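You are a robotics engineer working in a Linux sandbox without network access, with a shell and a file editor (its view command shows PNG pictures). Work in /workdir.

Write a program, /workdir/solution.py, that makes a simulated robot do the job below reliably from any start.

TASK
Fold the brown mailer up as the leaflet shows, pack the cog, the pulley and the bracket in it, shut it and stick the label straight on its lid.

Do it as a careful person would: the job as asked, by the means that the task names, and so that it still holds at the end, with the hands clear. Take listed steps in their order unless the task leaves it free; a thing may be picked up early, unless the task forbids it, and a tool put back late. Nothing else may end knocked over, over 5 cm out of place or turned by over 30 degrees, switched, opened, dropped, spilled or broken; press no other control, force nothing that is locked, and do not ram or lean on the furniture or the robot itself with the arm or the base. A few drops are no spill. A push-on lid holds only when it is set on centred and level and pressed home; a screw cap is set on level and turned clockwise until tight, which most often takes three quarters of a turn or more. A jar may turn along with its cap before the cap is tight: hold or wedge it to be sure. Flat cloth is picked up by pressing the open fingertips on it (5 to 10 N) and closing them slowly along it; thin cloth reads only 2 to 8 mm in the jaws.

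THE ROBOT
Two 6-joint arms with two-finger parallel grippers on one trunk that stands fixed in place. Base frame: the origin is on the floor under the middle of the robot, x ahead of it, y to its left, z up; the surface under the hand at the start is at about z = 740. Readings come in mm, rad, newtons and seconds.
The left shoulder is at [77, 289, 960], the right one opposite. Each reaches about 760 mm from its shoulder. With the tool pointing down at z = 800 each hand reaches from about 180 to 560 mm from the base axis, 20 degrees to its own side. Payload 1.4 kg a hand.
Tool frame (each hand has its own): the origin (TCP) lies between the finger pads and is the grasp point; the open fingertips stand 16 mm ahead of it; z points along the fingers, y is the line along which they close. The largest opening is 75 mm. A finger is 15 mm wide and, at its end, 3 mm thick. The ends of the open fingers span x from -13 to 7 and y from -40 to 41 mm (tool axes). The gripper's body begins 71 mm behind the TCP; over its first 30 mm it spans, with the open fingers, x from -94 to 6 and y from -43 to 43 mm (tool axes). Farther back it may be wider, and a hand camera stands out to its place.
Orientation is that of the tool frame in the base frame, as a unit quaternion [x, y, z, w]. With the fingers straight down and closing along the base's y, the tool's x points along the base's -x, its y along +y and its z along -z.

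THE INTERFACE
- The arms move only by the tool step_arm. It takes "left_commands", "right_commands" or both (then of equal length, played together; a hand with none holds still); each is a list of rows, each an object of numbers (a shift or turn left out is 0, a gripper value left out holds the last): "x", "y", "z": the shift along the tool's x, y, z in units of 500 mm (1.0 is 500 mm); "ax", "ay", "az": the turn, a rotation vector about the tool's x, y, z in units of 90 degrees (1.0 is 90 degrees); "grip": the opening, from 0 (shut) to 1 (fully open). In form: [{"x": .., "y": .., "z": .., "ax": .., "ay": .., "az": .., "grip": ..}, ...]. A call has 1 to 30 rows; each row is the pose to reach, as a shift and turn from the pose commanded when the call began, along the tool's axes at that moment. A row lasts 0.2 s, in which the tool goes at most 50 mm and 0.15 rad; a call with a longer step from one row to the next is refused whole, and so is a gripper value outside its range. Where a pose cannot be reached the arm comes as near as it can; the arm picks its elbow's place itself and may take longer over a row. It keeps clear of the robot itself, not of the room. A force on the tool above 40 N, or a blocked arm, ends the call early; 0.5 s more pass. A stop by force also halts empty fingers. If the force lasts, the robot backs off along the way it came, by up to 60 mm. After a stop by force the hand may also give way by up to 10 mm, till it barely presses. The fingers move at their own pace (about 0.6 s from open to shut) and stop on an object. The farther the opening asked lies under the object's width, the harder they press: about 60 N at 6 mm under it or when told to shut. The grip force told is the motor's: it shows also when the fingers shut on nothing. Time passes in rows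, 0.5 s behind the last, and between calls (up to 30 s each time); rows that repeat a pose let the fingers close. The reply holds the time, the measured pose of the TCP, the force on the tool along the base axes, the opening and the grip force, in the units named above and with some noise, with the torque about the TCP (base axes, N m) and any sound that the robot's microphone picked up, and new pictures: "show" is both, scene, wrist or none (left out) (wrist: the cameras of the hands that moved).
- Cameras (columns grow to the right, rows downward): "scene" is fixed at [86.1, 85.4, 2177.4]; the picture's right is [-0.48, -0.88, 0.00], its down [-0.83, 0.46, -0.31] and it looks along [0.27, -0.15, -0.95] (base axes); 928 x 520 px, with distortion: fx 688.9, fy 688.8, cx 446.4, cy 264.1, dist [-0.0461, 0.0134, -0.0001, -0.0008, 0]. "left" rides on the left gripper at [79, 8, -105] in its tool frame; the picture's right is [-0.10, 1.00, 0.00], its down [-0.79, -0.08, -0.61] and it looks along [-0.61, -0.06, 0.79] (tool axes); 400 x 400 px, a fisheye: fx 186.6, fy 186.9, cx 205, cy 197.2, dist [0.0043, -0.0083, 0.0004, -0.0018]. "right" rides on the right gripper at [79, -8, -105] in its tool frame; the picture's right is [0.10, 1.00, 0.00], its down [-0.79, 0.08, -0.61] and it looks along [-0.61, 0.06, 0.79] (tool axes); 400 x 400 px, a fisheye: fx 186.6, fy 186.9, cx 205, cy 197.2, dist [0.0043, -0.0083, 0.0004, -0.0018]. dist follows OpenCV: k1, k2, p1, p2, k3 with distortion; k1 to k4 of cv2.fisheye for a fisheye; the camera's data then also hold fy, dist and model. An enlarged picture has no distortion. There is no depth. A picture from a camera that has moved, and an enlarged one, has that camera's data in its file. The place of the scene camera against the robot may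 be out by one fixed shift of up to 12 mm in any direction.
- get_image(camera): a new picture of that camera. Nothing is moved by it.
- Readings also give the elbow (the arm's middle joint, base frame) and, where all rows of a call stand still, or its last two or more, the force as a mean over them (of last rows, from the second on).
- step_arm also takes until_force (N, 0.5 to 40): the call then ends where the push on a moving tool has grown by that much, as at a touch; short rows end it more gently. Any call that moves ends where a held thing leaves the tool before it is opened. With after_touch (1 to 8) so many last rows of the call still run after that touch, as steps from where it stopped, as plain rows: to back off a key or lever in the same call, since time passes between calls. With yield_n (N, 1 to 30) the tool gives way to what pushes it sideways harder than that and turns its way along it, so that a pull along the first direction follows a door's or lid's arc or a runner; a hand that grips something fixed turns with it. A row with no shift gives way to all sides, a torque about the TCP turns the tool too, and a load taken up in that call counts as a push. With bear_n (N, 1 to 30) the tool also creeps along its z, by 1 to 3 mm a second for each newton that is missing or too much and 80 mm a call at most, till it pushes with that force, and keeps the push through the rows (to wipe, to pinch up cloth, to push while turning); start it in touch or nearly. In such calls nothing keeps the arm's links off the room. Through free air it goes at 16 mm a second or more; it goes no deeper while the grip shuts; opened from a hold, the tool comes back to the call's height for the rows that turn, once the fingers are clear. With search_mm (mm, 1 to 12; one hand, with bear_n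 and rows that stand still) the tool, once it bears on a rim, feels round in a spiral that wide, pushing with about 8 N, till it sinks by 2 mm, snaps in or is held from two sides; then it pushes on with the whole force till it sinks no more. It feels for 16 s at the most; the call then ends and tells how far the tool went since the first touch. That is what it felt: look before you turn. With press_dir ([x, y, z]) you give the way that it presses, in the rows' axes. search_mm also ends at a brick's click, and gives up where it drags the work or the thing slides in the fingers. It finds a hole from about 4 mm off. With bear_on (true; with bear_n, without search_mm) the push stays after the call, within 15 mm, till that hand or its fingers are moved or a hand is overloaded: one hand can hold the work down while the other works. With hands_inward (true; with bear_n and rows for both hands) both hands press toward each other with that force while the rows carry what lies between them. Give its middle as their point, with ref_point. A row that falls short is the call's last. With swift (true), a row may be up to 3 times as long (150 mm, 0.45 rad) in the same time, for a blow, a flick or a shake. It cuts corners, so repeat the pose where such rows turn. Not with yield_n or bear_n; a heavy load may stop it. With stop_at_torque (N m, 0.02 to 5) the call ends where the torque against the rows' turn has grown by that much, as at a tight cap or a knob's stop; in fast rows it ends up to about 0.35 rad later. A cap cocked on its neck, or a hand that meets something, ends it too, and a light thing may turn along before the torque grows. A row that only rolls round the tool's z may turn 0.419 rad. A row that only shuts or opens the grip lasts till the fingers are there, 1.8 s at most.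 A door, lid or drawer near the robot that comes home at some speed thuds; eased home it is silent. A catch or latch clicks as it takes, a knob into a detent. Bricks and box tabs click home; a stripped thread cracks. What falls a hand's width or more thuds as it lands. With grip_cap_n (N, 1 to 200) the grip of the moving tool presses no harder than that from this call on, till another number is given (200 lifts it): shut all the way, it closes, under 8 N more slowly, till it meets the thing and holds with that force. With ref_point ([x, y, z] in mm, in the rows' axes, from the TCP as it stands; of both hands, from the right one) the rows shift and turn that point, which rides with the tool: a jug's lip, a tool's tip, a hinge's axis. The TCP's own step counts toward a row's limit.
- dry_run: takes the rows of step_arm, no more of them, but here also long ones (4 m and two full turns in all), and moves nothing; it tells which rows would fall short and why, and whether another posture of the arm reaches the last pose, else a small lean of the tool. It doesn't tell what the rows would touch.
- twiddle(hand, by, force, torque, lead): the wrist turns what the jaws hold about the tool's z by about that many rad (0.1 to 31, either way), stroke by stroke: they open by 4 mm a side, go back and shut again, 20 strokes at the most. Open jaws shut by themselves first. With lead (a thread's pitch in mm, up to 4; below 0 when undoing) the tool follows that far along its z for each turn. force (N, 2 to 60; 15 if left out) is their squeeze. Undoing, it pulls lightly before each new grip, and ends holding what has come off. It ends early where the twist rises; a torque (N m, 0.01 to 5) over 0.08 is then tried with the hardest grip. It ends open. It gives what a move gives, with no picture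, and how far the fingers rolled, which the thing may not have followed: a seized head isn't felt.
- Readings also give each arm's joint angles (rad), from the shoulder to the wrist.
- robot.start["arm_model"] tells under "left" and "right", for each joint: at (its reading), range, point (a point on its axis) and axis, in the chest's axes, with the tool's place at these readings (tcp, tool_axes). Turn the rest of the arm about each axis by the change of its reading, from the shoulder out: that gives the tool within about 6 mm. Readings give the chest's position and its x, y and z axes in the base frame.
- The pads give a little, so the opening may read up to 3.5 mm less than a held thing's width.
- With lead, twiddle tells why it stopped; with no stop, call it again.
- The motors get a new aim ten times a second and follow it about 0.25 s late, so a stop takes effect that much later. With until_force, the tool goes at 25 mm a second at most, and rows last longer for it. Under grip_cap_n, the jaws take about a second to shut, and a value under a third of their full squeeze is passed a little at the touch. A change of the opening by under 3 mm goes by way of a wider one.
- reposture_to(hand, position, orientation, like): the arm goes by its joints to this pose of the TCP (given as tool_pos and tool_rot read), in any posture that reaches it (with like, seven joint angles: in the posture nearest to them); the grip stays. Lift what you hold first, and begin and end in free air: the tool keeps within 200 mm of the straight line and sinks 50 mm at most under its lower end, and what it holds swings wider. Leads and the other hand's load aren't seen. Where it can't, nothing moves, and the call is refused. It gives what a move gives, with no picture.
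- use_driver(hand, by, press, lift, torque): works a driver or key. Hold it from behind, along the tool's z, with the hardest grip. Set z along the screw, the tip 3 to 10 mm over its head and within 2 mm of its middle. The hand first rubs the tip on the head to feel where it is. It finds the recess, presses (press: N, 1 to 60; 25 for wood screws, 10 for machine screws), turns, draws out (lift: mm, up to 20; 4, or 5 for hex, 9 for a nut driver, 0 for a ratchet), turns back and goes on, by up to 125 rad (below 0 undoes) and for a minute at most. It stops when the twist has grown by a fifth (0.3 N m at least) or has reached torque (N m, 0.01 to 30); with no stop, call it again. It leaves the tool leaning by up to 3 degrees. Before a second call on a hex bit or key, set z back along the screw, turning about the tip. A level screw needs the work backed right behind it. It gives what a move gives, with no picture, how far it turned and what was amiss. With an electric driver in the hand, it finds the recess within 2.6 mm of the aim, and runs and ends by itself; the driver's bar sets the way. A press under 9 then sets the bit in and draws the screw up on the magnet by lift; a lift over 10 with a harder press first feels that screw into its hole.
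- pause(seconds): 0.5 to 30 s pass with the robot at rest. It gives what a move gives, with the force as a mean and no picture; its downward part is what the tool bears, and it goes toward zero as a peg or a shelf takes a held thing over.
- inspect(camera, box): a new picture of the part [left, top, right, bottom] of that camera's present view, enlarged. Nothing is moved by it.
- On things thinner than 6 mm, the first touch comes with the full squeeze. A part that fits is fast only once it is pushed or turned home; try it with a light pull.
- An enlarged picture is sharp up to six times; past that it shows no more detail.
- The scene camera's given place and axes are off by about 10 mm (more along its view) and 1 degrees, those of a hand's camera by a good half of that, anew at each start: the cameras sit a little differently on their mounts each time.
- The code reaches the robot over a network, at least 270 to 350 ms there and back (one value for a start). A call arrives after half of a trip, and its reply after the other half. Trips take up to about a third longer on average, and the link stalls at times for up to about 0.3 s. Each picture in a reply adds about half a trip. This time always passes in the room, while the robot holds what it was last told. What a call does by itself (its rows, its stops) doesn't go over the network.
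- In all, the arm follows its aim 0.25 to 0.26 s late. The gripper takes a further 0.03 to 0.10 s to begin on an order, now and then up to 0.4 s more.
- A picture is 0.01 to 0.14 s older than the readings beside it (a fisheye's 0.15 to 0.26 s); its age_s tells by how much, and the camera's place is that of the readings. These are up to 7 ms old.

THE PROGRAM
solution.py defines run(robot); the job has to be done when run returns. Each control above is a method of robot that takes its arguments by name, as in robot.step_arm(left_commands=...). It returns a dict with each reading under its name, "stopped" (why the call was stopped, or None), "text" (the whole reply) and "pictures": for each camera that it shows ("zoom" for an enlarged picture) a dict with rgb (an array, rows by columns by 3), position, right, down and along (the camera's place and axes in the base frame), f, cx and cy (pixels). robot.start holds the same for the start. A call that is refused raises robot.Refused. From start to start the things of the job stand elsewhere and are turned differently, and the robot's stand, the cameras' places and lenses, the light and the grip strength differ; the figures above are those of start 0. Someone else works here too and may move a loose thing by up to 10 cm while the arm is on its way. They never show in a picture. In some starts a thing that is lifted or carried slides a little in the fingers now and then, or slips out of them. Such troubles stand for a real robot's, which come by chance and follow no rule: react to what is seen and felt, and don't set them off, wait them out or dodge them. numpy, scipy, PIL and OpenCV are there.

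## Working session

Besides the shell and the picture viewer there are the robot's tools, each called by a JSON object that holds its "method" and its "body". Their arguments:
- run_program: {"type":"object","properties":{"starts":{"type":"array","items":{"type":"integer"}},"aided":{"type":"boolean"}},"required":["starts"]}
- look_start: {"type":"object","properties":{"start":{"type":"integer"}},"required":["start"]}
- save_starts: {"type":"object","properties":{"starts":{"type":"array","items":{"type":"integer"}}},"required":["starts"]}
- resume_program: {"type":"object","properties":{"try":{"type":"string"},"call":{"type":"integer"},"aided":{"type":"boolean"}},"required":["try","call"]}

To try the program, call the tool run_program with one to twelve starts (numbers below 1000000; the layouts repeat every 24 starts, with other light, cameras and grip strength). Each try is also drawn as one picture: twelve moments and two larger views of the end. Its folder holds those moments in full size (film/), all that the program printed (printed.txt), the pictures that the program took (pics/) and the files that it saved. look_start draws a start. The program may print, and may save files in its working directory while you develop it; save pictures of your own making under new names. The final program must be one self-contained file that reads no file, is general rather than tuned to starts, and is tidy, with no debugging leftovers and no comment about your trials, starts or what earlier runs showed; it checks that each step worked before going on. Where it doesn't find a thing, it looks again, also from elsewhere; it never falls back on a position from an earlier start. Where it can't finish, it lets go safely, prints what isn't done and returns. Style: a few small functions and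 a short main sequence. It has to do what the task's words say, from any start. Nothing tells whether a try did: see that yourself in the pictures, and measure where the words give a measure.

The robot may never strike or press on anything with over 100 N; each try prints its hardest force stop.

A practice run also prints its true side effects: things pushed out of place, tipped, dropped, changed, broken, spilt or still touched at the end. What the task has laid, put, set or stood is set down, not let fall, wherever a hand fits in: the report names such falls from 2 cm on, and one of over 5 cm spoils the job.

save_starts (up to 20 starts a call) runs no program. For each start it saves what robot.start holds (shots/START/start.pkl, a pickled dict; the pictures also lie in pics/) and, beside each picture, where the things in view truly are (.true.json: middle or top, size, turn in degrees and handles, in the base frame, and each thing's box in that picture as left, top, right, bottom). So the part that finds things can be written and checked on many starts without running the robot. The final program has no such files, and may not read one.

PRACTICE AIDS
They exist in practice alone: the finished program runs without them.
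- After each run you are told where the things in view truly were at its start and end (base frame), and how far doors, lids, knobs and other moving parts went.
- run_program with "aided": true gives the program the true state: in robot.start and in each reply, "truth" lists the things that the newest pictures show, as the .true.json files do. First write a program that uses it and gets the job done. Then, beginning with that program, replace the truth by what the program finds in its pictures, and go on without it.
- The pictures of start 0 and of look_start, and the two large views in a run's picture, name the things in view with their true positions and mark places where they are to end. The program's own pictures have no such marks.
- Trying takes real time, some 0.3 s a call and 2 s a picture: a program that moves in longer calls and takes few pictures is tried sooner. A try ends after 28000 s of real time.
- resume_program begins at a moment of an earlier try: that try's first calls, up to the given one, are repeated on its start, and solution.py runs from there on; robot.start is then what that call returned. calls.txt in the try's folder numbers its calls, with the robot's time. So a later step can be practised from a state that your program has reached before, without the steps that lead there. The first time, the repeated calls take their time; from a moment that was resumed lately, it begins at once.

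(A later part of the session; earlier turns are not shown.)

```bash
cd /workdir; cat dev/arm.py dev/fold.py dev/steps.py
```

```text
from cam import *
import re
from typing import NamedTuple

# ---------------------------------------------------------------- the arms
OPEN = 75.0
STIFFNESS = vec(80, 80, 80, 10, 10, 10)             # N m a radian
FRICTION = vec(.004, .007, .004, .004, .004, .004)  # rad by which a joint trails its command
# Prior spread of an arm's errors: its base, joint zeros, sag under gravity, play, and the camera's mount.
ERROR_SPREAD = np.array([[4, 4, 4, .012, .015, .012], [.012, .012, .012, .04, .03, .03],
                         [0, .001, .001, .005, .005, 0], [0, 0, 0, .002, .002, 0], [6, 6, 8, .008, .008, .008]])


class Failed(Exception):
    """A step that could not be brought about."""


def gravity_torques(hand, q):
    points, axes, tips = chain(hand, q)
    centres = np.array([points[0], (points[1] + points[2]) / 2, (points[2] + points[3]) / 2, points[4], points[5],
                        apply(tips, (-44, 0, -85))])
    weights = vec(0, 1.47, 0.98, 0.47, 0.4, 0.75) * 9.81e-3
    arms = np.array([weights[j:] @ (centres[j:] - points[j]) for j in range(6)])
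    return arms[:, 0] * axes[:, 1] - arms[:, 1] * axes[:, 0]


def true_tips(hand, q, errors, load=None):
    """Where the fingertips really are when the motors read q."""
    load = gravity_torques(hand, q) if load is None else load
    foot = frame(p=(60, 300 * SIDE[hand], 900))
    bent = q + errors[1] + errors[2] * load + errors[3] * np.tanh(load / 0.1)
    return foot @ nudge(errors[0]) @ inverse(foot) @ chain(hand, bent)[2]


class Step(NamedTuple):
    """A point of a path: the fingertips' pose, the jaws' opening, the push (N, base axes) and the part of the hand
    that pushes (fingertip frame). None keeps the last."""
    pose: np.ndarray = None
    grip: float = None
    push: np.ndarray = None
    part: np.ndarray = None


FREE = np.zeros(3)


class Hand:
    """One arm: its calibration, its last command and its last readings. Poses are those of the fingertips."""

    def __init__(self, name, start):
        self.name, self.side = name, SIDE[name]
        self.errors = np.zeros_like(ERROR_SPREAD)
        self.friction = FRICTION
        self.read(start)
        self.mount = inverse(self.reading) @ View(start['pictures'][name]).pose
        self.grip = self.opening
        self.anchor()

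    def read(self, reply):
        def get(key):
            return reply[f'{self.name}_{key}']
        self.reading = frame(Rot.from_quat(get('tool_rot')).as_matrix(), get('tool_pos')) @ frame(p=TIP)
        self.q = solve_arm(self.name, self.reading, np.delete(get('joint angles'), 2))[0]
        self.opening = get('opening')
        self.force = np.array(reply.get(f'{self.name}_mean force', get('ft_force')))

    def anchor(self, q=None):
        self.goal_q = self.command_q = self.q if q is None else q
        self.push, self.part, self.lead = FREE, FREE, np.zeros(6)

    @property
    def pose(self):
        return true_tips(self.name, self.q, self.errors)

    @property
    def goal(self):
        return true_tips(self.name, self.goal_q, self.errors)

    @property
    def camera(self):
        return self.pose @ self.mount @ nudge(self.errors[4])

    def joints(self, T, q=None):
        """The motor angles at which the fingertips really are at T, and their margin to the joints' ends."""
        if q is None:
            q = solve_arm(self.name, T)[0]
        for _ in range(2):
            q, margin = solve_arm(self.name, chain(self.name, q)[2] @ inverse(true_tips(self.name, q, self.errors)) @ T, q)
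        return q, margin

    def step(self, row=None):
        """The step that a planned row stands for, or the present command."""
        if row is None:
            return Step(self.goal, self.grip, self.push, self.part)
        return Step(true_tips(self.name, row[:6], self.errors), row[6], row[7:10], row[10:])

    def margin(self, *poses):
        return min(self.joints(T)[1] for T in poses)

    def plan(self, path, speed):
        """One (motor angles, opening, push, part) a row along a path of steps, at this speed (mm a second)."""
        rows, now, q = [], self.step(), self.goal_q
        for to in path:
            to = to if isinstance(to, Step) else Step(to)
            to = Step(*(a if b is None else b for a, b in zip(now if to.push is None else now._replace(part=FREE), to)))
            strain = np.linalg.norm(to.push - now.push)
            angle = np.linalg.norm(rotvec(now.pose[:3, :3].T @ to.pose[:3, :3])) + 0.025 * strain
            length = np.linalg.norm(to.pose[:3, 3] - now.pose[:3, 3]) + 2 * strain
            n = int(max(max(length, 80 * angle) / (0.2 * speed), angle / 0.1, abs(to.grip - now.grip) / min(25, 0.2 * speed))) + 1
            for t in np.arange(1, n + 1) / n:
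                q, margin = self.joints(blend(now.pose, to.pose, t), q)
                if margin < -0.02:
                    raise Failed(f'the {self.name} arm cannot reach {np.round(to.pose[:3, 3])} {q.round(2)}')
                rows.append(np.hstack([q, *(a + t * (b - a) for a, b in zip(now[1:], to[1:]))]))
            now = to
        return rows

    def advance(self, row):
        """Take up a planned row. The command runs ahead of it by the joints' friction and by their give under the push."""
        q, self.grip, self.push, self.part = row[:6], row[6], row[7:10], row[10:]
        self.lead = np.clip(self.lead + 3 * (q - self.goal_q), -self.friction, self.friction)
        points, axes, tips = chain(self.name, q)
        give = self.push @ jacobian(points, axes, apply(tips, self.part))[:3] / 1000 / STIFFNESS
        self.goal_q, self.command_q = q, np.clip(q + self.lead + give, Q_LOW + 0.005, Q_HIGH - 0.005)

    def commands(self, rows):
        def tcp():
            return chain(self.name, self.command_q)[2] @ frame(p=-TIP)
        origin, commands = inverse(tcp()), []
        for row in rows:
            jaws = {} if row[6] == self.grip else {'grip': float(np.clip(row[6] / OPEN, 0, 1))}
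            self.advance(row)
            T = origin @ tcp()
            values = [*T[:3, 3] / 500, *rotvec(T[:3, :3]) / (np.pi / 2)]
            commands.append(dict(zip(('x', 'y', 'z', 'ax', 'ay', 'az'), map(float, values)), **jaws))
        return commands


class Rig:
    """The robot with both hands and the scene camera, in the frame of the table."""

    def __init__(self, robot):
        self.robot = robot
        self.left, self.right = self.hands = [Hand(name, robot.start) for name in HANDS]
        self.scene = View(robot.start['pictures']['scene'])

    def take(self, reply):
        for hand in self.hands:
            hand.read(reply)
        return reply

    def move(self, hand, *path, **options):
        return self.move_both({hand: path}, **options)

    def move_both(self, paths, speed=150, loose=True, **options):
        """Follow one path for each hand, all ending together. Tells whether they were followed to the end.
        Where the jaws are only loose round the work, losing touch with it is no reason to stop."""
        plans = {hand: hand.plan(path, speed) for hand, path in paths.items()}
        n = max(map(len, plans.values()))
        plans = {hand: [plan[((i + 1) * len(plan) - 1) // n] for i in range(n)] for hand, plan in plans.items()}
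        first = 0
        while first < n:
            rows = {f'{hand.name}_commands': hand.commands(plan[first:first + 30]) for hand, plan in plans.items()}
            reply = self.take(self.robot.step_arm(**rows, **options))
            if not reply['stopped'] and 'out of reach' not in reply['text']:
                first += 30
                continue
            first += int(re.search(r'row (\d+)', reply['stopped'] or reply['text'])[1])
            wanted = {hand: hand.step(plans[hand][first - 1] if hand in plans else None) for hand in self.hands}
            for hand in self.hands:
                if reply['stopped'] or f'{hand.name} hand out of reach' in reply['text']:
                    hand.anchor()
            if not (loose and 'left the tool' in (reply['stopped'] or '')):
                return False
            if not self.move_both({hand: [step] for hand, step in wanted.items()}):
                return False
        return True

    def jump(self, hand, T):
        """Go through free air by the joints."""
        q = hand.joints(T)[0]
        tcp = chain(hand.name, q)[2] @ frame(p=-TIP)
        self.take(self.robot.reposture_to(hand=hand.name, position=tcp[:3, 3].tolist(),
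                                          orientation=Rot.from_matrix(tcp[:3, :3]).as_quat().tolist(),
                                          like=np.insert(q, 2, 0).tolist()))
        hand.anchor(q)

    def wait(self, seconds=0.5):
        self.take(self.robot.pause(seconds=seconds))

    def hand_view(self, hand):
        return View(self.robot.get_image(camera=hand.name)['pictures'][hand.name], hand.camera)

    def scene_view(self, points=None):
        """A picture from the scene camera, enlarged to these points if any are given."""
        if points is None:
            return View(self.robot.get_image(camera='scene')['pictures']['scene'], self.scene.pose)
        pixels, size = self.scene.project(points), vec(*self.scene.rgb.shape[1::-1])
        low, high = np.clip(pixels.min(0), 0, size - 20), np.clip(pixels.max(0), 20, size)
        picture = self.robot.inspect(camera='scene', box=[int(v) for v in (*low, *high)])['pictures']['zoom']
        return View(picture, self.scene.pose)
from calib import *

# ---------------------------------------------------------------- handling the mailer
def posture(point, heading, pitch=0.0, bank=0.0, part=(0, 0, 0)):
    """A pose of the right hand: camera toward heading, leaning that way by pitch and to the right of it by bank.
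    This part of the hand (fingertip frame) lies at the point."""
    axes = turn(EZ, heading) @ turn(EY, pitch) @ turn(EX, bank) @ np.diag([1.0, -1, -1])
    return frame(axes, point) @ frame(p=-vec(*part))


def pointing(point, azimuth, dip, roll, part=(0, 0, 0)):
    """A pose of the right hand: fingers toward azimuth, dipping by dip, the camera rolled from below toward the left."""
    axes = turn(EZ, azimuth) @ turn(EY, dip) @ turn(EX, roll) @ aim(EX, -EZ)
    return frame(axes, point) @ frame(p=-vec(*part))


def arc(centre, radius, degrees, start, toward=EZ):
    return vec(*centre) + radius * (np.cos(np.radians(degrees)) * start + np.sin(np.radians(degrees)) * toward)


def sweep(first, last, step=10.0):
    return np.linspace(first, last, int(abs(last - first) / step) + 2)


class Mailer:
    def __init__(self, rig, pose):
        self.rig, self.pose, self.folds = rig, pose, {}

    def path(self, hand, steps):
        """Steps given for the right hand in the box frame, as this hand has to take them."""
        flip = np.diag([-hand.side, 1, 1, 1])
        steps = [step if isinstance(step, Step) else Step(step) for step in steps]
        return [Step(None if pose is None else self.pose @ flip @ pose @ np.diag([1, -hand.side, 1, 1]), grip,
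                     None if push is None else (self.pose @ flip)[:3, :3] @ vec(*push),
                     None if part is None else vec(1, -hand.side, 1) * part) for pose, grip, push, part in steps]

    def move(self, hand, *steps, **options):
        return self.rig.move(hand, *self.path(hand, steps), **options)

    def move_both(self, paths, **options):
        return self.rig.move_both({hand: self.path(hand, steps) for hand, steps in paths.items()}, **options)

    def press(self, hand, pose, grip, force, height=25):
        self.move(hand, Step(frame(p=height * EZ) @ pose, grip))
        self.move(hand, pose, Step(push=-force * EZ), speed=60)

    def release(self, hand, height=40):
        self.rig.move(hand, Step(push=FREE), frame(p=height * EZ) @ hand.goal, speed=100)

    def slide(self, target, spots, force=9.0):
        """Press both hands on these spots (box frame) and slide the blank toward a pose."""
        start, hands = self.pose, self.rig.hands
        def step(hand, t, height=2.0, press=force):
            at, ahead = (apply(blend(start, target, u), (*spots[hand], height)) for u in (t, t + 0.01))
            return Step(frame(aim((0.25, -0.3 * hand.side, -1), (-1, hand.side, 0)), at), 0.0, press * (0.55 * unit(ahead - at) - EZ))
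        self.rig.move_both({hand: [step(hand, 0, 30, 0)] for hand in hands})
        self.rig.move_both({hand: [step(hand, 0, press=0), Step(push=-force * EZ), *(step(hand, t) for t in np.linspace(0, 1, 7)),
                                   Step(push=-force * EZ), Step(push=FREE), step(hand, 1, 30, 0)] for hand in hands}, speed=50)
        self.pose = target


def shift(*p):
    return frame(p=p)
from fold import *

FLOOR_HOLD = pointing((33, 0, 3), 178, 62, 0, (6, 0, 0))
REAR_HOLD = pointing((44, 28, 3), 190, 62, 0, (6, 0, 0))
BOX_HOLD = posture((32, 8, 3), -90, 36, -7, (6, 0, 0))
HOLD = 19.0
SHUT = (Step(grip=0), Step(), Step())


def handle(y, pitch, slope=50):
    """The pose that pinches the raised end of the side flap."""
    return about(vec(168, 0, 1.4), EY, 90 - slope) @ posture((168, y, 48), -90, pitch)


def regrip(box, hand, pose):
    box.move(hand, Step(grip=12), pose, *SHUT)


def lift_flap(box, hand, helper):
    """Raise the end of a flat side flap by pressing a finger against its edge, and pinch it."""
    def edge(angle, radius):
        return posture(arc((166, 0, 0), radius, angle, EX), -90, 0, -6, (0, -25, 0))
    box.move(hand, Step(posture((220, 0, 80), -90), 50), edge(15, 82))
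    box.move(hand, edge(0, 77), Step(push=(0, 0, -2)), edge(0, 69.5), speed=40)
    box.move_both({hand: [Step(push=(-9, 0, -2))], helper: [Step(push=(-4, 0, -HOLD))]}, speed=40)
    box.move(hand, *(Step(edge(a, 69.5), push=-arc(FREE, 9 * min(1, (75 - a) / 40), max(0, a - 10), EX))
                     for a in sweep(5, 55)), speed=60)
    box.move_both({hand: [Step(edge(70, 62), push=(-2, 0, 0)), edge(88, 52), Step(handle(0, 0, 90), 12, FREE), *SHUT],
                   helper: [Step(push=-HOLD * EZ)]}, speed=60)


def tipped(angle):
    """The floor tipped up about its back crease (above 0) or its front crease (below 0)."""
    return about(vec(0, np.copysign(HALF_DEPTH, angle), CARD / 2), -EX, angle)


def twist(box, hand, grasp, first, last):
    box.move(hand, *(tipped(a) @ grasp for a in sweep(first, last)), speed=80)


def carry(box, hand, target):
    """Slide the blank to a new place by its pinched flap."""
    grasp = inverse(box.pose) @ hand.goal
    box.rig.move(hand, *(blend(box.pose, target, t) @ grasp for t in np.linspace(0, 1, 5)), speed=80)
    box.pose = target


def take_handle(box, hand, grasp):
    box.move(hand, Step(handle(0, 0, 55) @ shift(0, 0, -70), 40), handle(0, 0, 45) @ shift(0, 0, -30))
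    box.move(hand, handle(0, 0, 45), Step(grip=15), grasp, *SHUT, speed=80)


def leave_handle(box, hand):
    box.move(hand, Step(grip=25), handle(0, 0, 48), handle(0, 0, 55) @ shift(0, 0, -70))


def start_walls(box):
    left, right = box.rig.hands
    box.expect(check=0)
    box.press(right, FLOOR_HOLD, 0, HOLD)
    lift_flap(box, left, right)
    box.move(left, *(handle(0, 0, slope) for slope in sweep(90, 50)))
    grasp = handle(5, -20)
    regrip(box, left, grasp)
    box.release(right, 30)
    box.press(right, posture((30, -85, 3), 0, 25, 5, (6, 0, 0)), 0, HOLD)
    twist(box, left, grasp, 0, -58)
    twist(box, left, grasp, -58, -30)
    box.release(right, 100)
    twist(box, left, grasp, -30, 0)
    box.press(right, posture((55, 113, 3), 0, 35, 0, (6, 0, 0)), 0, HOLD, 60)
    regrip(box, left, handle(-20, 38))
    for grasp, first, top, rest, then in ((handle(-20, 38), 0, 60, 30, handle(-20, 80)), (handle(-20, 80), 30, 88, 46, handle(0, 20))):
        twist(box, left, grasp, first, top)
        twist(box, left, grasp, top, rest)
        regrip(box, left, tipped(rest) @ then)
    box.release(right, 20)
    box.move(right, posture((220, 113, 60), 0, 35, 0), shift(190, 0, 150) @ FLOOR_HOLD)
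    twist(box, left, handle(0, 20), 46, -4)
    box.peek('back', back=40, front=26, left_inner=45, check=1)


def against_handle(box, steps, **options):
    """The right hand pushes along the box's depth, and the left one, on the flap, takes the counter force."""
    left, right = box.rig.hands
    grasp, counter = handle(0, 0), []
    for step in steps:
        (x, y, z), (_, along, down) = apply(step.pose, step.part), step.push
        height = max(0, z + down * (HALF_DEPTH - y * np.sign(along)) / max(abs(along), 0.1))
        counter.append(Step(grasp, None, (0, -along * min(1, 0.4 + height / 40), 0), apply(inverse(grasp), (-x, y, height))))
    box.move_both({right: steps, left: counter}, **options)


def overbend_back(box):
    left, right = box.rig.hands
    def behind(a, push=0.0, radius=None):
        lean = (np.interp(a, (62, 100, 160), v) for v in ((160, 195, 192), (48, 45, 43), (100, 80, 58)))
        radius = radius or np.interp(a, (62, 100, 125, 133), (190, 165, 88, 56))
        tip = arc(arc((60, HALF_DEPTH, 1.4), radius, a, EY), 3, a - 90, EY)
        return Step(pointing(tip, *lean, (6, 0, 0)), 0, arc(FREE, push / radius, a + 90, EY), FREE)
    start = behind(53).pose
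    box.move(right, shift(130, -130, 60) @ start, shift(100, 0, 0) @ start)
    box.expect(check=0)
    twist(box, left, handle(0, 0), 0, -30)
    box.peek('tilted')
    box.move(right, start, behind(60))
    twist(box, left, handle(0, 0), -30, 0)
    box.peek('flat')
    for a0, a1 in ((62, 100), (100, 125), (125, 133), (133, 146), (146, 152)):
        against_handle(box, [behind(a, np.interp(a, (50, 85, 133, 146, 152), (0, 220, 220, 550, 750))) for a in sweep(a0, a1)], speed=100)
        box.peek(a1, right, (0, 60, 0), (6, 0, 0), back=a1)
    against_handle(box, [behind(a, np.interp(a, (85, 150), (0, 150))) for a in sweep(150, 72, 6)])
    box.expect(check=1, back=87)
    box.move(right, shift(100, 0, 20) @ behind(72).pose, shift(190, 0, 150) @ FLOOR_HOLD)
    box.look()


def overbend_front(box):
    left, right = box.rig.hands
    def hook(a, push=0.0):
        tip = arc(arc((55, -HALF_DEPTH, 0), WALL, a, -EY), -13, max(a, 70), -EY)
        return Step(posture(tip, 0, 25, 20, (0, 22, 0)), 44, arc(FREE, push, a + 90 + max(0, 45 - a), -EY))
    box.press(right, REAR_HOLD, 0, HOLD, 60)
    leave_handle(box, left)
    box.look()
    box.move(left, Step(shift(0, -20, 60) @ hook(25).pose, 44), shift(0, -10, 0) @ hook(25).pose)
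    box.expect(check=0)
    box.move(left, *(hook(a, np.interp(a, (25, 58, 140), (0, 4, 6.5))) for a in sweep(25, 140)), speed=60)
    box.peek('hook', left, part=(0, 22, 0), front=140)
    for a, f in ((148, 11), (153, 14)):
        box.move(left, hook(a, f), speed=60)
        box.peek('hook', left, part=(0, 22, 0))
    box.move(left, *(hook(a, np.interp(a, (80, 140), (0, 5))) for a in sweep(140, 76)), shift(0, -3, 60) @ hook(76).pose)
    box.expect(check=1, front=84)
    box.look()
    take_handle(box, left, handle(0, 0))
    box.release(right, 100)


def fold_ear(box, hand, side):
    name = hand.name + ('_back_ear' if side > 0 else '_front_ear')
    leans = ((168, 166), (32, 41), (-40, -30)) if side > 0 else ((151, 179), (32, 47), (-23, -28))
    def at(a, push=0.0):
        tip = arc((EAR_FOLD, side * 55.5, 28), 39, a - 7, EX, -side * EY)
        return Step(pointing(tip, *(np.interp(a, (0, 112), v) for v in leans)), 0, arc(FREE, push, a + 90, EX, -side * EY))
    start = at(-30 if side > 0 else -36).pose
    box.move(hand, Step(shift(60, 0, 45) @ start @ frame(turn(EZ, 12)), 0), shift(28, 0, 15) @ start, start)
    box.expect(check=0)
    for a0, a1 in ((0, 60), (60, 118)):
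        box.move(hand, *(at(a, np.interp(a, (0, 20, 60, 140), (0, 1.5, 1.8, 2.5))) for a in sweep(a0, a1)), speed=50)
        box.peek(a1, hand, (-hand.side * 30, side * 60, 0), **{name: a1})
    box.move(hand, *(at(a, np.interp(a, (60, 118), (0, 1.5))) for a in sweep(118, 45, 20)))
    box.expect(check=1, **{name: 60})
    box.move(hand, shift(70, 0, 50) @ at(45).pose)
    box.look((-hand.side * 30, side * 60, 0))


def raise_side(box, hand, helper):
    box.expect(check=0)
    lift_flap(box, hand, helper)
    def carried(a):
        return shift(*arc((HALF_LENGTH - 168, 0, 0), 74.8, a, EX)) @ handle(0, 20, 90 + max(0, a - 50) / 2)
    regrip(box, hand, carried(0))
    box.move(hand, *map(carried, sweep(0, 88)), speed=80)
    box.peek('raised', hand, (-hand.side * 80, 0, 0), **{hand.name + '_outer': 88, hand.name + '_inner': 20})
    box.move(hand, *map(carried, sweep(88, 50)), Step(grip=30), shift(0, 0, 40) @ carried(50))
    box.expect(**{hand.name + '_outer': 48, hand.name + '_inner': 40})
    box.look((-hand.side * 60, 0, 0))


def straddle(x, z, opening, tilt, push=FREE, lean=25, y=0):
    return Step(about(vec(x, y, z), EX, lean) @ posture((x, y, z), -90, 0, -tilt, (6, opening / 2, 0)), opening, vec(*push))


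def roll_side(box, hand):
    box.move(hand, straddle(175, 150, 60, 20), straddle(165, 100, 60, 40))
    box.move(hand, *(straddle(*arc(arc((HALF_LENGTH, 0, 0), 74.8, a, EX), 45, a + np.interp(a, (48, 90), (36, 66)), EX)[::2], 60, 40)
                     for a in sweep(48, 90)), straddle(48, 76, 52, 25, (0, 0, -2), 30), straddle(52, 52, 44, 10, (0, 0, -1.5), 38, 10), speed=60)
    n = hand.name
    box.peek('over', hand, (-hand.side * 80, 0, 0), (6, 22, 0), **{n + '_outer': 90, n + '_inner': 115, n + '_top': 10, n + '_back_ear': 90, n + '_front_ear': 90})


def draw_walls(box, hand):
    def over(opening, z, push):
        return Step(pointing((103, 0, z), 180, 25, 0, (6, 0, -18)), opening, -push * EZ, (6, 0, -18))
    c = (-hand.side * 20, 0, 0)
    box.move(hand, over(68, 130, 0), over(68, 76, 0))
    for a, o, z, f in ((66, 68, 67, 3), (78, 44, 62, 4), (88, 24, 57, 6), (90, 18, 55, 9)):
        box.move(hand, over(o, z, f), speed=30)
        box.peek(f'draw {hand.opening}', hand, c, (6, 0, -18), front=a, back=a)


def close_side(box, hand):
    n = hand.name
    c = (-hand.side * 80, 0, 0)
    for x, z, gap, tilt, push, a, lean, y in ((65, 33, 30, 0, (0, 0, -2), 150, 40, 15), (80, 26, 15, 0, (0, 0, -1), 172, 40, 20), (84.5, 22, 11, 0, FREE, 180, 40, 20)):
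        step = straddle(x, z, gap, tilt, push, lean, y)
        box.move(hand, step, speed=40)
        box.peek(a, hand, c, (6, step.grip / 2, 0), **{n + '_top': a - 90, n + '_inner': 90})
    box.move(hand, palm(0, 14), speed=40)
    for f in (10, 18, 26):
        box.move(hand, palm(f, 11), speed=40)
        box.peek(f'p{f}', hand, c, (6, 5.5, 0))


def palm(force, z=14):
    return straddle(84.5, z, 11, 0, (0, 0, -force), 40, 20)._replace(grip=None, part=(6, 0, -80))


def square_walls(box, hand):
    def front(a, push=0.0):
        return Step(posture(arc((72, -53, 1), 55, a, -EY), -75, 22, -22, (-6, 0, 0)), 0, push * EY)
    def back(a, push=0.0):
        return Step(pointing(arc((62, HALF_DEPTH + 3, 1), 185, a, EY), 165, 45, 100, (6, 0, 0)), 0, -push * EY)
    box.move(hand, shift(140, -130, 60) @ back(55).pose, Step(shift(110, 0, 0) @ back(55).pose, 0), back(55))
    box.expect(check=0)
    box.move(hand, back(75, 0.2), back(92, 0.5), speed=60)
    box.peek('back', hand, (0, 70, 0), (6, 0, 0), back=90)
    box.move(hand, back(65), shift(110, 0, 20) @ back(65).pose, shift(140, -130, 60) @ back(55).pose)
    box.expect(check=1, back=80)
    box.look((0, 70, 0))
    box.move(hand, shift(20, 0, 110) @ front(50).pose, front(50))
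    box.move(hand, front(75, 0.5), front(90, 1.5), speed=40)
    box.peek('front', hand, (0, -70, 0), (-6, 0, 0), front=90)
    box.move(hand, front(60), shift(20, 0, 110) @ front(55).pose)
    box.look((0, -70, 0))
```

```bash
cd /workdir; cat dev/exp.py dev/design.py dev/shape.py dev/box.py; cat dry.sh last.sh mont.sh
```

```text
from shape import *
from steps import *
import traceback
def restore(S,path):
    rig=Rig.__new__(Rig);rig.robot=S
    rig.hands,rig.scene,B,G=pickle.load(open(path,'rb'));rig.left,rig.right=rig.hands
    for h in rig.hands:
        if not hasattr(h,'part'): h.part=FREE
        if not hasattr(h,'goal_q'): h.friction=FRICTION;h.anchor(h.command_q)
    return rig,B,G
def store(rig,B,G): pickle.dump((rig.hands,rig.scene,B,G),open(f'state{rig.robot.n}.pkl','wb'));rig.robot.log('stored')
def runner(go,n0):
    def run(robot):
        S=Spy(robot,n0)
        try: go(S)
        except Exception: S.log(' '.join(l.strip().replace('File "/workdir/','') for l in traceback.format_exc().split('\n')[2:] if not l.startswith('    '))[-600:])
    return run
def gap(rig):
    g=arm_gap(*[parts(h.name,h.q,h.opening) for h in rig.hands]);return f'gap {g[0]:.0f} {g[1]}/{g[2]}'
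def body_gap(ps):
    A,n=cloud([p for p in ps if p[0] not in('upper','elbow')]);d=np.maximum(A[:,0]-162,A[:,2]-860);k=d.argmin();return d[k],n[k]
def table_gap(ps):
    A,n=cloud([p for p in ps if p[0][:3] not in('upp','elb')]);d=A[:,2]-TABLE+5*np.isin(n,('f+0','f-0'));k=d.argmin();return d[k],n[k]
def both_gaps(ps,pc):
    w=lambda P:[p for p in P if p[0] in('l4','j5','fore')];a=arm_gap(*map(w,pc))
    return [arm_gap(*ps),arm_gap(*pc)+('cmd',),(a[0]-20,a[1],a[2],'cmd')]
class Dry(Rig):
    """offline: follows goals exactly, reports clearances"""
    def move_both(self,paths,speed=150,**o):
        import inspect
        fr=[f for f in inspect.stack() if 'exp.py' not in f.filename and 'arm.py' not in f.filename and f.function not in ('move','move_both','press','release')][0]
        plans={h:h.plan(p,max(speed,100)) for h,p in paths.items()};n=max(map(len,plans.values()))
        g=(99,);b=(99,);t=(99,);c=(99,);m=9
        for i in range(n):
            for h,p in plans.items(): h.advance(p[((i+1)*len(p)-1)//n]);h.q=h.goal_q;h.opening=h.grip;m=min(m,(h.command_q-Q_LOW).min(),(Q_HIGH-h.command_q).min())
            if i%2 and i<n-1: continue
            ps=[parts(h.name,h.q,h.grip) for h in self.hands];pc=[parts(h.name,h.command_q,h.grip) for h in self.hands]
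            g=min(g,*both_gaps(ps,pc));b=min(b,*map(body_gap,pc));t=min(t,*[table_gap(parts(h.name,h.q,h.grip,h.goal)) for h in self.hands])
            if self.box.folds.get('check',1): c=min(c,self.box.card_gap(paths))
        w=[f'{k} {v[0]:.0f} {" ".join(v[1:])}' for k,v,l in (('arms',g,10),('body',b,8),('table',t,1),('card',c,5)) if v[0]<l]+([f'margin {m:.2f}'] if m<.08 else [])
        if w: print(f'{fr.function}:{fr.lineno}',w)
        return True
    def jump(self,h,T):
        q,m=h.joints(T);assert m>0,'jump unreachable';h.q=q;h.anchor(q)
    def wait(self,s=0): pass
    def scene_view(self,p=None): pass
    def hand_view(self,h): pass
class DrySpy:
    n=0;dry=True;truth=[]
    def log(s,*a): pass
    def state(s): return ''
    changes=state
class Lab:
    def __init__(s,S,path):
        s.S=S;s.rig,s.B,s.G=restore(S,path);s.dry=isinstance(S,DrySpy);s.folds={}
        if s.dry: s.rig.__class__=Dry
    def P(s,p,z=-EZ,x=-EY,o=(0,0,0)): return s.B@frame(aim(z,x),p)@frame(p=-np.array(o,float))
    def F(s,*f): return s.B[:3,:3]@vec(*f)
    def rep(s,tag,h,o=(0,0,0)):
        I=inverse(s.B);f=lambda v:' '.join(f'{x:.0f}' for x in v)
        s.S.log(tag,'goal',f(apply(I@h.goal,o)),'| is',f(apply(I@h.pose,o)),'| F',' '.join(f'{x:.1f}' for x in h.force@s.B[:3,:3]),'|',s.S.state())
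    def look(s,c=(0,0,0),r=130):
        if s.dry: return
        v=s.rig.scene_view(apply(s.B,vec(*c)+r*np.array([(-1,-1,0),(1,1,0),(-1,1,0),(1,-1,0)])))
        s.B=s.G@true_box(s.S.truth,False);s.folds.update(true_folds(s.S.truth));return v
    def store(s):
        if not s.dry: store(s.rig,s.B,s.G)

class LabBox(Mailer):
    def __init__(s,S,path):
        s.S=S;s.rig,s.pose,s.G=restore(S,path);s.dry=isinstance(S,DrySpy);s.folds={}
        if isinstance(s.G,tuple): s.G,s.folds=s.G
        if s.dry: s.rig.__class__=Dry;s.rig.box=s
        else: S.folds={**s.folds,**S.folds};S.folds.pop('check',0);S.changes()
    def rep(s,tag,h,part=(0,0,0)):
        I=np.diag([-h.side,1,1,1])@inverse(s.pose);f=lambda v:' '.join(f'{x:.0f}' for x in v);o=vec(*part)*(1,-h.side,1)
        s.S.log(tag,f(apply(I@h.goal,o)),'|',f(apply(I@h.pose,o)),'| F',' '.join(f'{x:.1f}' for x in I[:3,:3]@h.force),'|',s.S.changes())
    def look(s,c=(0,0,0),r=130,tag='look'):
        if s.dry: return
        v=s.rig.scene_view(apply(s.pose,vec(*c)+r*np.array([(-1,-1,0),(1,1,0),(-1,1,0),(1,-1,0)])))
        s.pose=s.G@true_box(s.S.truth,False);s.folds.update(s.S.folds);s.S.log(tag,s.S.changes());return v
    def store(s):
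        if not s.dry: store(s.rig,s.pose,(s.G,s.folds))
    def card_gap(s,hands):
        out=[(99,)]
        for h in hands:
            ps=[p for p in parts(h.name,h.q,h.grip,h.goal) if p[0] not in('f+0','f-0','f+1','f-1')]
            out+=[(d,h.name[0]+':'+n) for d,n in panel_gaps(ps,s.pose,s.folds)]
        return min(out)
    def expect(s,**k):
        if s.dry: s.folds.update({a.replace('_',' '):v for a,v in k.items()})
    def peek(s,tag,hand=None,c=(0,0,0),part=(0,0,0),**k):
        if s.dry:
            s.expect(**k);g=s.card_gap(s.rig.hands)
            if k and g[0]<5: print('peek',tag,f'{g[0]:.0f}',g[1])
            return
        s.rig.scene_view(apply(s.pose,vec(*c)+130*np.array([(-1,-1,0),(1,1,0),(-1,1,0),(1,-1,0)])))
        if hand: s.rep(tag,hand,part)
        else: s.S.log(tag,s.S.changes())
    def wrist(s,h,c,r=40):
        if s.dry: return
        v=View(s.S.get_image(camera=h.name)['pictures'][h.name],h.camera);u,w=v.project(apply(s.pose,c))
        u,w=np.clip((u,w),r,400-r);s.S.inspect(camera=h.name,box=[int(x) for x in (u-r,w-r,u+r,w+r)])
    def all(s,tag='all'):
        if s.dry: return
        for c in ((0,-70,0),(0,90,30),(90,0,0),(-90,0,0)):
            s.rig.scene_view(apply(s.pose,vec(*c)+45*np.array([(-1,-1,0),(1,1,0),(-1,1,0),(1,-1,0)])))
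        s.S.log(tag,s.S.changes())
from exp import *
def check(B,Sl,Sr,folds,touch=(),touchl=()):
    out=[];pp=[];pc=[]
    for h,St,t in (('left',Sl,touchl),('right',Sr,touch)):
        if St is None: continue
        flip=np.diag([-SIDE[h],1,1,1]);T=flip@St.pose@np.diag([1,-SIDE[h],1,1]);g=St.grip or 0
        q,m=solve_arm(h,B@T)
        if m==-1: return [(-100-np.linalg.norm((chain(h,q)[2]-B@T)[:3,3]),h[0]+':unreach')],[]
        p,a,tp=chain(h,q);qc=q if St.push is None else q+((B@flip)[:3,:3]@vec(*St.push))@jacobian(p,a,tp[:3,3])[:3]/1000/STIFFNESS
        ps=parts(h,q,g);pp.append(ps);pc.append(parts(h,qc,g));b=min(body_gap(ps),body_gap(pc[-1]));tb=table_gap([p for p in ps if p[0][-1] not in '01'])
        mm=np.r_[np.min([q-Q_LOW,Q_HIGH-q,qc-Q_LOW,Q_HIGH-qc],0),min(q[2],qc[2])-.6];j=np.argmin(mm)
        out+=[(mm[j]*100,f'{h[0]}:J{j+1}'),(b[0],f'{h[0]}:{b[1]}~robot'),(tb[0],f'{h[0]}:{tb[1]}~table')]+[(d,h[0]+':'+n) for d,n in panel_gaps(ps,B,folds,t)]
    if len(pp)==2: out+=[(g[0]-3,'/'.join(g[1:])) for g in both_gaps(pp,pc)]
    return sorted(out),pp
def show(out,n=4): return ', '.join(f'{k} {d:.0f}' for d,k in out[:n])
def render(B,pp,folds,az,el,size=330,scale=.6,c=(0,20,90),extra=()):
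    Rv=turn(EX,-90+el)@turn(EZ,-az);im=np.full((size,size,3),235,np.uint8);zb=np.full((size,size),-1e9);I=inverse(B)
    def poly(V,col):
        W=(V-vec(*c))@Rv.T;nn=sum(np.cross(W[i]-W[0],W[i+1]-W[0]) for i in range(1,len(W)-1));l=np.linalg.norm(nn)
        if l<1e-6: return
        nn/=l;px=np.c_[size/2+W[:,0]*scale,size/2-W[:,1]*scale];m=np.zeros((size,size),np.uint8);cv2.fillPoly(m,[np.int32(px)],1)
        if len(V)>3: cv2.polylines(m,[np.int32(px)],True,2)
        v,u=np.nonzero(m);z=np.clip(W[0,2]-(nn[0]*((u-size/2)/scale-W[0,0])+nn[1]*((size/2-v)/scale-W[0,1]))/(nn[2] if abs(nn[2])>1e-3 else 1e-3),W[:,2].min(),W[:,2].max())
        k=z>zb[v,u];zb[v[k],u[k]]=z[k];im[v[k],u[k]]=np.outer(np.where(m[v[k],u[k]]==2,.3,.5+.5*abs(nn@unit((.3,.5,.8)))),col)
    Fr=panel_frames(folds)
    for k,p in PANELS.items(): poly(apply(Fr[k],np.c_[p[3],np.full(len(p[3]),1.4)]),(90,160,220))
    for ps,col in zip(pp,((230,150,120),(130,200,130))):
        for n,cv,T in ps:
            V=apply(I@T,cv.v)
            for t in cv.tri: poly(V[t],col if n!='cam' else (60,60,230))
    return im
def search(fn,x0,sig,iters=150,cap=18,seed=0):
    rng=np.random.default_rng(seed);x0=vec(*x0);sig=vec(*sig)
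    def cost(x):
        c=0.3*np.sum(((x-x0)/np.maximum(sig,1e-9))**2)
        for k in fn(x): c+=sum(max(0,cap-d)**2 for d,_ in check(*k)[0])/10
        return c
    x=x0.copy();best=cost(x)
    for i in range(iters):
        y=x+sig*rng.normal(size=len(x))*(rng.random(len(x))<.5)*rng.choice([1,.5,.2]);c=cost(y)
        if c<best: x,best=y,c
    x=x.round();print('x',x,'cost',round(best,1));report(fn(x));return x
def report(keys,out=None,views=((20,35),)):
    ims=[]
    for k in keys:
        o,pp=check(*k);print('  ',show(o))
        if out: ims.append(np.vstack([render(k[0],pp,k[3],*v) for v in views]))
    if out: cv2.imwrite(out,np.hstack(ims))
from dbg import *
from scipy.spatial import ConvexHull, cKDTree
def boxpts(x,y,z): return np.array([(a,b,c) for a in x for b in y for c in z],float)
def cyl(a,b,r,n=12):
    a,b=vec(*a),vec(*b);M=aim(b-a,(.3,.5,.81))
    ring=np.array([M@(r*np.cos(t),r*np.sin(t),0) for t in np.arange(n)*2*np.pi/n]);return np.vstack([a+ring,b+ring])
SEC=[(0,-6,2.8),(-20,-22,7.5),(-50,-48,19),(-63,-92,26),(-75,-92,26)]
def links(hand,q):
    s=SIDE[hand];y=300*s
    joints = (((60, y, 919), -s * EZ), ((80, y, 960), EY), ((80, y, 1224), EY),((325, y, 1284), EY), ((325, y, 1210), s * EX), ((325, y, 1175), s * EZ))
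    T=np.eye(4);o=[]
    for (p,a),an in zip(joints,np.degrees(q-Q_REST)):
        T=T@about(vec(*p),a,an);o.append(T@frame(p=(0,y,0)))
    return o
class Cv:
    def __init__(s,pts,step=8):
        h=ConvexHull(pts);s.v=pts;s.tri=h.simplices;s.n=h.equations[:,:3];s.eq=np.unique(h.equations.round(5),axis=0)
        P=[]
        for t in pts[h.simplices]:
            n=int(max(np.linalg.norm(t-np.roll(t,1,0),axis=1))/step)+1
            P+=[(i*t[0]+j*t[1]+(n-i-j)*t[2])/n for i in range(n+1) for j in range(n+1-i)]
        P=np.array(P);_,i=np.unique(np.round(P/(step*.7)),axis=0,return_index=True);s.p=np.vstack([P[i],pts])
FING={sg:[Cv(np.vstack([boxpts((a[1],6),(0,sg*a[2]),(a[0],)),boxpts((b[1],6),(0,sg*b[2]),(b[0],))]),4 if a[0]==0 else 7) for a,b in zip(SEC,SEC[1:])] for sg in (-1,1)}
TOOL={'body':Cv(boxpts((-94,6),(-45,45),(-95,-75))),'motor':Cv(cyl((-44,0,-95),(-44,0,-212),29))}
CAM={h:{'cam':Cv(boxpts((73,97),(8*SIDE[h]-11,8*SIDE[h]+11),(-140,-116))),'stalk':Cv(cyl((-15,0,-130),(80,8*SIDE[h],-130),5,4))} for h in HANDS}
ARM={'j5':(3,Cv(cyl((345,0,1210),(400,0,1210),30))),'l4':(3,Cv(np.vstack([cyl((325,-32,1284),(325,32,1284),30),boxpts((365,390),(-25,25),(1235,))]))),
     'fore':(2,Cv(np.vstack([cyl((120,0,1284),(300,0,1284),28)]),14)),'elbow':(2,Cv(np.vstack([cyl((80,-45,1224),(80,45,1224),35),cyl((125,-35,1280),(125,35,1280),30)]),14)),'upper':(1,Cv(cyl((80,0,960),(80,0,1224),35),20))}
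def parts(hand,q,grip,T=None):
    Ls=links(hand,q);T0=chain(hand,q)[2];T=T0 if T is None else T;C=T@inverse(T0)
    o=[(f'f{"+" if sg>0 else "-"}{i}',c,T@frame(p=(0,sg*grip/2,0))) for sg in FING for i,c in enumerate(FING[sg])]
    o+=[(n,c,T) for n,c in {**TOOL,**CAM[hand]}.items()]
    return o+[(n,c,C@Ls[i]) for n,(i,c) in ARM.items()]
def cloud(ps): return np.vstack([apply(T,c.p) for n,c,T in ps]),np.concatenate([[n]*len(c.p) for n,c,T in ps])
def arm_gap(a,b):
    A,na=cloud(a);B,nb=cloud(b);d,i=cKDTree(A).query(B,distance_upper_bound=80);k=d.argmin()
    return (d[k],na[i[k]],nb[k]) if d[k]<80 else (80,'','')
def poly_dist(P,poly):
    a=poly;d=np.roll(poly,-1,0)-a;w=P[:,None]-a;t=np.clip((w*d).sum(2)/np.maximum((d*d).sum(1),1e-9),0,1)
    dist=np.linalg.norm(w-t[...,None]*d,axis=2).min(1)
    cr=((a[:,1]>P[:,None,1])!=(a[:,1]+d[:,1]>P[:,None,1]))&(w[...,0]<d[:,0]*w[...,1]/np.where(d[:,1]==0,1e-9,d[:,1]))
    return np.where(cr.sum(1)%2==1,0,dist)
def panel_gaps(ps,B,folds,touch=()):
    A,n=cloud([p for p in ps if p[0] not in('upper','elbow')]);A=apply(inverse(B),A);Fr=panel_frames(folds);out=[]
    tip=np.isin(n,('f+0','f-0'));fing=np.char.startswith(n,'f+')|np.char.startswith(n,'f-')
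    for k,p in PANELS.items():
        Q=apply(inverse(Fr[k]),A);Q[:,2]-=CARD/2;lo,hi=p[3].min(0)-30,p[3].max(0)+30
        m=(np.abs(Q[:,2])<30)&np.all((Q[:,:2]>lo)&(Q[:,:2]<hi),1)
        if k in touch: m&=~tip
        if k+'!' in touch: m&=~fing
        if abs(Fr[k][2,2]-1)<1e-3 and abs(Fr[k][2,3])<1: continue
        if not m.any(): continue
        d=np.hypot(poly_dist(Q[m,:2],p[3]),Q[m,2])-CARD/2+(8 if k in touch else 0);i=d.argmin();out.append((d[i],f'{n[m][i]}~{k}'))
    return out
from kin import *
import cv2
from scipy.optimize import least_squares

# ---------------------------------------------------------------- the mailer
# Box frame: origin on the table under the middle of the floor panel, x to the right wall, y to the lid.
TABLE = 740.0
CARD = 2.8
HALF_LENGTH, HALF_DEPTH, WALL = 93.2, 51.5, 68.0
EAR_FOLD, WING_FOLD, LID_FOLD, TUCK_FOLD = 89.9, 82.2, 119.5, 219.3


def mirrored(points, sx, sy):
    points = np.array(points, float) * (sx, sy)
    return points if sx * sy > 0 else points[::-1]


def both_halves(right_half):
    return np.vstack([right_half, mirrored(right_half, -1, 1)])


def cut_panels():
    """Each panel of the flat blank: its parent, a point on its crease, the crease's axis and its outline."""
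    ear = [(89.9, 54.4), (133, 54.4), (136.8, 58), (136.8, 100.9), (112.5, 115.3), (89.9, 116.9)]
    wing = [(82.2, 121.6), (91.4, 122.7), (101.2, 126.1), (111.2, 132.1), (120.9, 140), (130.5, 150.5),
            (140.4, 163.6), (140.4, 190.8), (82.2, 212.1)]
    notch = [(0, -108.2), (6, -109.3), (9.6, -113), (10.9, -119.3)]
    panels = {
        'floor': (None, None, None, both_halves([(HALF_LENGTH, -HALF_DEPTH), (HALF_LENGTH, HALF_DEPTH)])),
        'front': ('floor', (0, -HALF_DEPTH), -EX, both_halves(notch + [(90.5, -119.3), (90.5, -HALF_DEPTH)])[:-1]),
        'back': ('floor', (0, HALF_DEPTH), EX, both_halves([(90.5, HALF_DEPTH), (90.5, LID_FOLD)])),
        'lid': ('back', (0, LID_FOLD), EX, both_halves([(WING_FOLD, LID_FOLD), (WING_FOLD, TUCK_FOLD)])),
        'tuck': ('lid', (0, TUCK_FOLD), EX, both_halves(
            [(77, TUCK_FOLD), (77, 256.6), (75.4, 266), (69.8, 274.6), (61.4, 280.2), (51.6, 282.1)])),
    }
    for s, side in ((-1, 'left'), (1, 'right')):
        def add(name, parent, fold, outline, sy=1):
            panels[f'{side} {name}'] = (parent, (s * fold, 0), -s * EY, mirrored(outline, s, sy))
        add('front ear', 'front', EAR_FOLD, ear, -1)
        add('back ear', 'back', EAR_FOLD, ear)
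        add('outer', 'floor', HALF_LENGTH, [(93.2, -52.7), (161.3, -52.7), (161.3, 52.7), (93.2, 52.7)])
        add('top', f'{side} outer', 161.3, [(161.3, -49), (168.1, -48.7), (168.1, 48.7), (161.3, 49)])
        add('inner', f'{side} top', 168.1, [(168.1, -48.7), (232.5, -45.6), (232.5, -9.7), (235.4, -8.4),
                                            (235.4, 8.4), (232.5, 9.7), (232.5, 45.6), (168.1, 48.7)])
        add('wing', 'lid', WING_FOLD, wing)
    return panels


PANELS = cut_panels()


def panel_frames(folds):
    """Where each panel's flat coordinates go, in the box frame, with the creases at these angles."""
    frames = {'floor': np.eye(4)}
    for name, (parent, point, axis, _) in list(PANELS.items())[1:]:
        frames[name] = frames[parent] @ about(vec(*point, CARD / 2), axis, folds.get(name, 0.0))
    return frames


def on_blank(points):
    return np.array([any(cv2.pointPolygonTest(np.float32(panel[3]), (float(x), float(y)), False) >= 0
                         for panel in PANELS.values()) for x, y in points])


def rim(outline, step):
    """Points spread along a counter-clockwise outline, and their outward normals."""
    points, normals = [], []
    for a, b in zip(outline, np.roll(outline, -1, 0)):
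        n = int(np.linalg.norm(b - a) / step)
        for t in (np.arange(n) + 0.5) / max(n, 1):
            points.append(a + t * (b - a))
            normals.append(unit((b[1] - a[1], a[0] - b[0])))
    return np.reshape(points, (-1, 2)), np.reshape(normals, (-1, 2))


def blank_rim():
    points, normals = map(np.vstack, zip(*(rim(panel[3], 5) for panel in PANELS.values())))
    free = ~on_blank(points + normals) & ~on_blank(points + 10 * normals)
    return np.pad(points[free], ((0, 0), (0, 1))), np.pad(normals[free], ((0, 0), (0, 1)))


RIM, RIM_NORMALS = blank_rim()
#!/bin/bash
cd /workdir; python -c "
import solution as s
s.go(s.DrySpy())" 2>&1 | grep -v "^    \|dev/\(arm\|exp\)\|Traceback\|<string>" | uniq | tail -${1:-25}
#!/bin/bash
cat $(ls -d /workdir/runs/* | tail -1)/log.txt
#!/bin/bash
# montage of last run's pictures: cols width indices...
d=$(ls -d /workdir/runs/* | tail -1); c=$1; w=$2; shift; shift
F=($(ls $d/pics/*.png | sort -V)); o=()
if [ $# -eq 0 ]; then o=("${F[@]}"); else for i in "$@"; do o+=("${F[$i]}"); done; fi
python /workdir/tile.py /workdir/v/a.png $c $w "${o[@]}"
```

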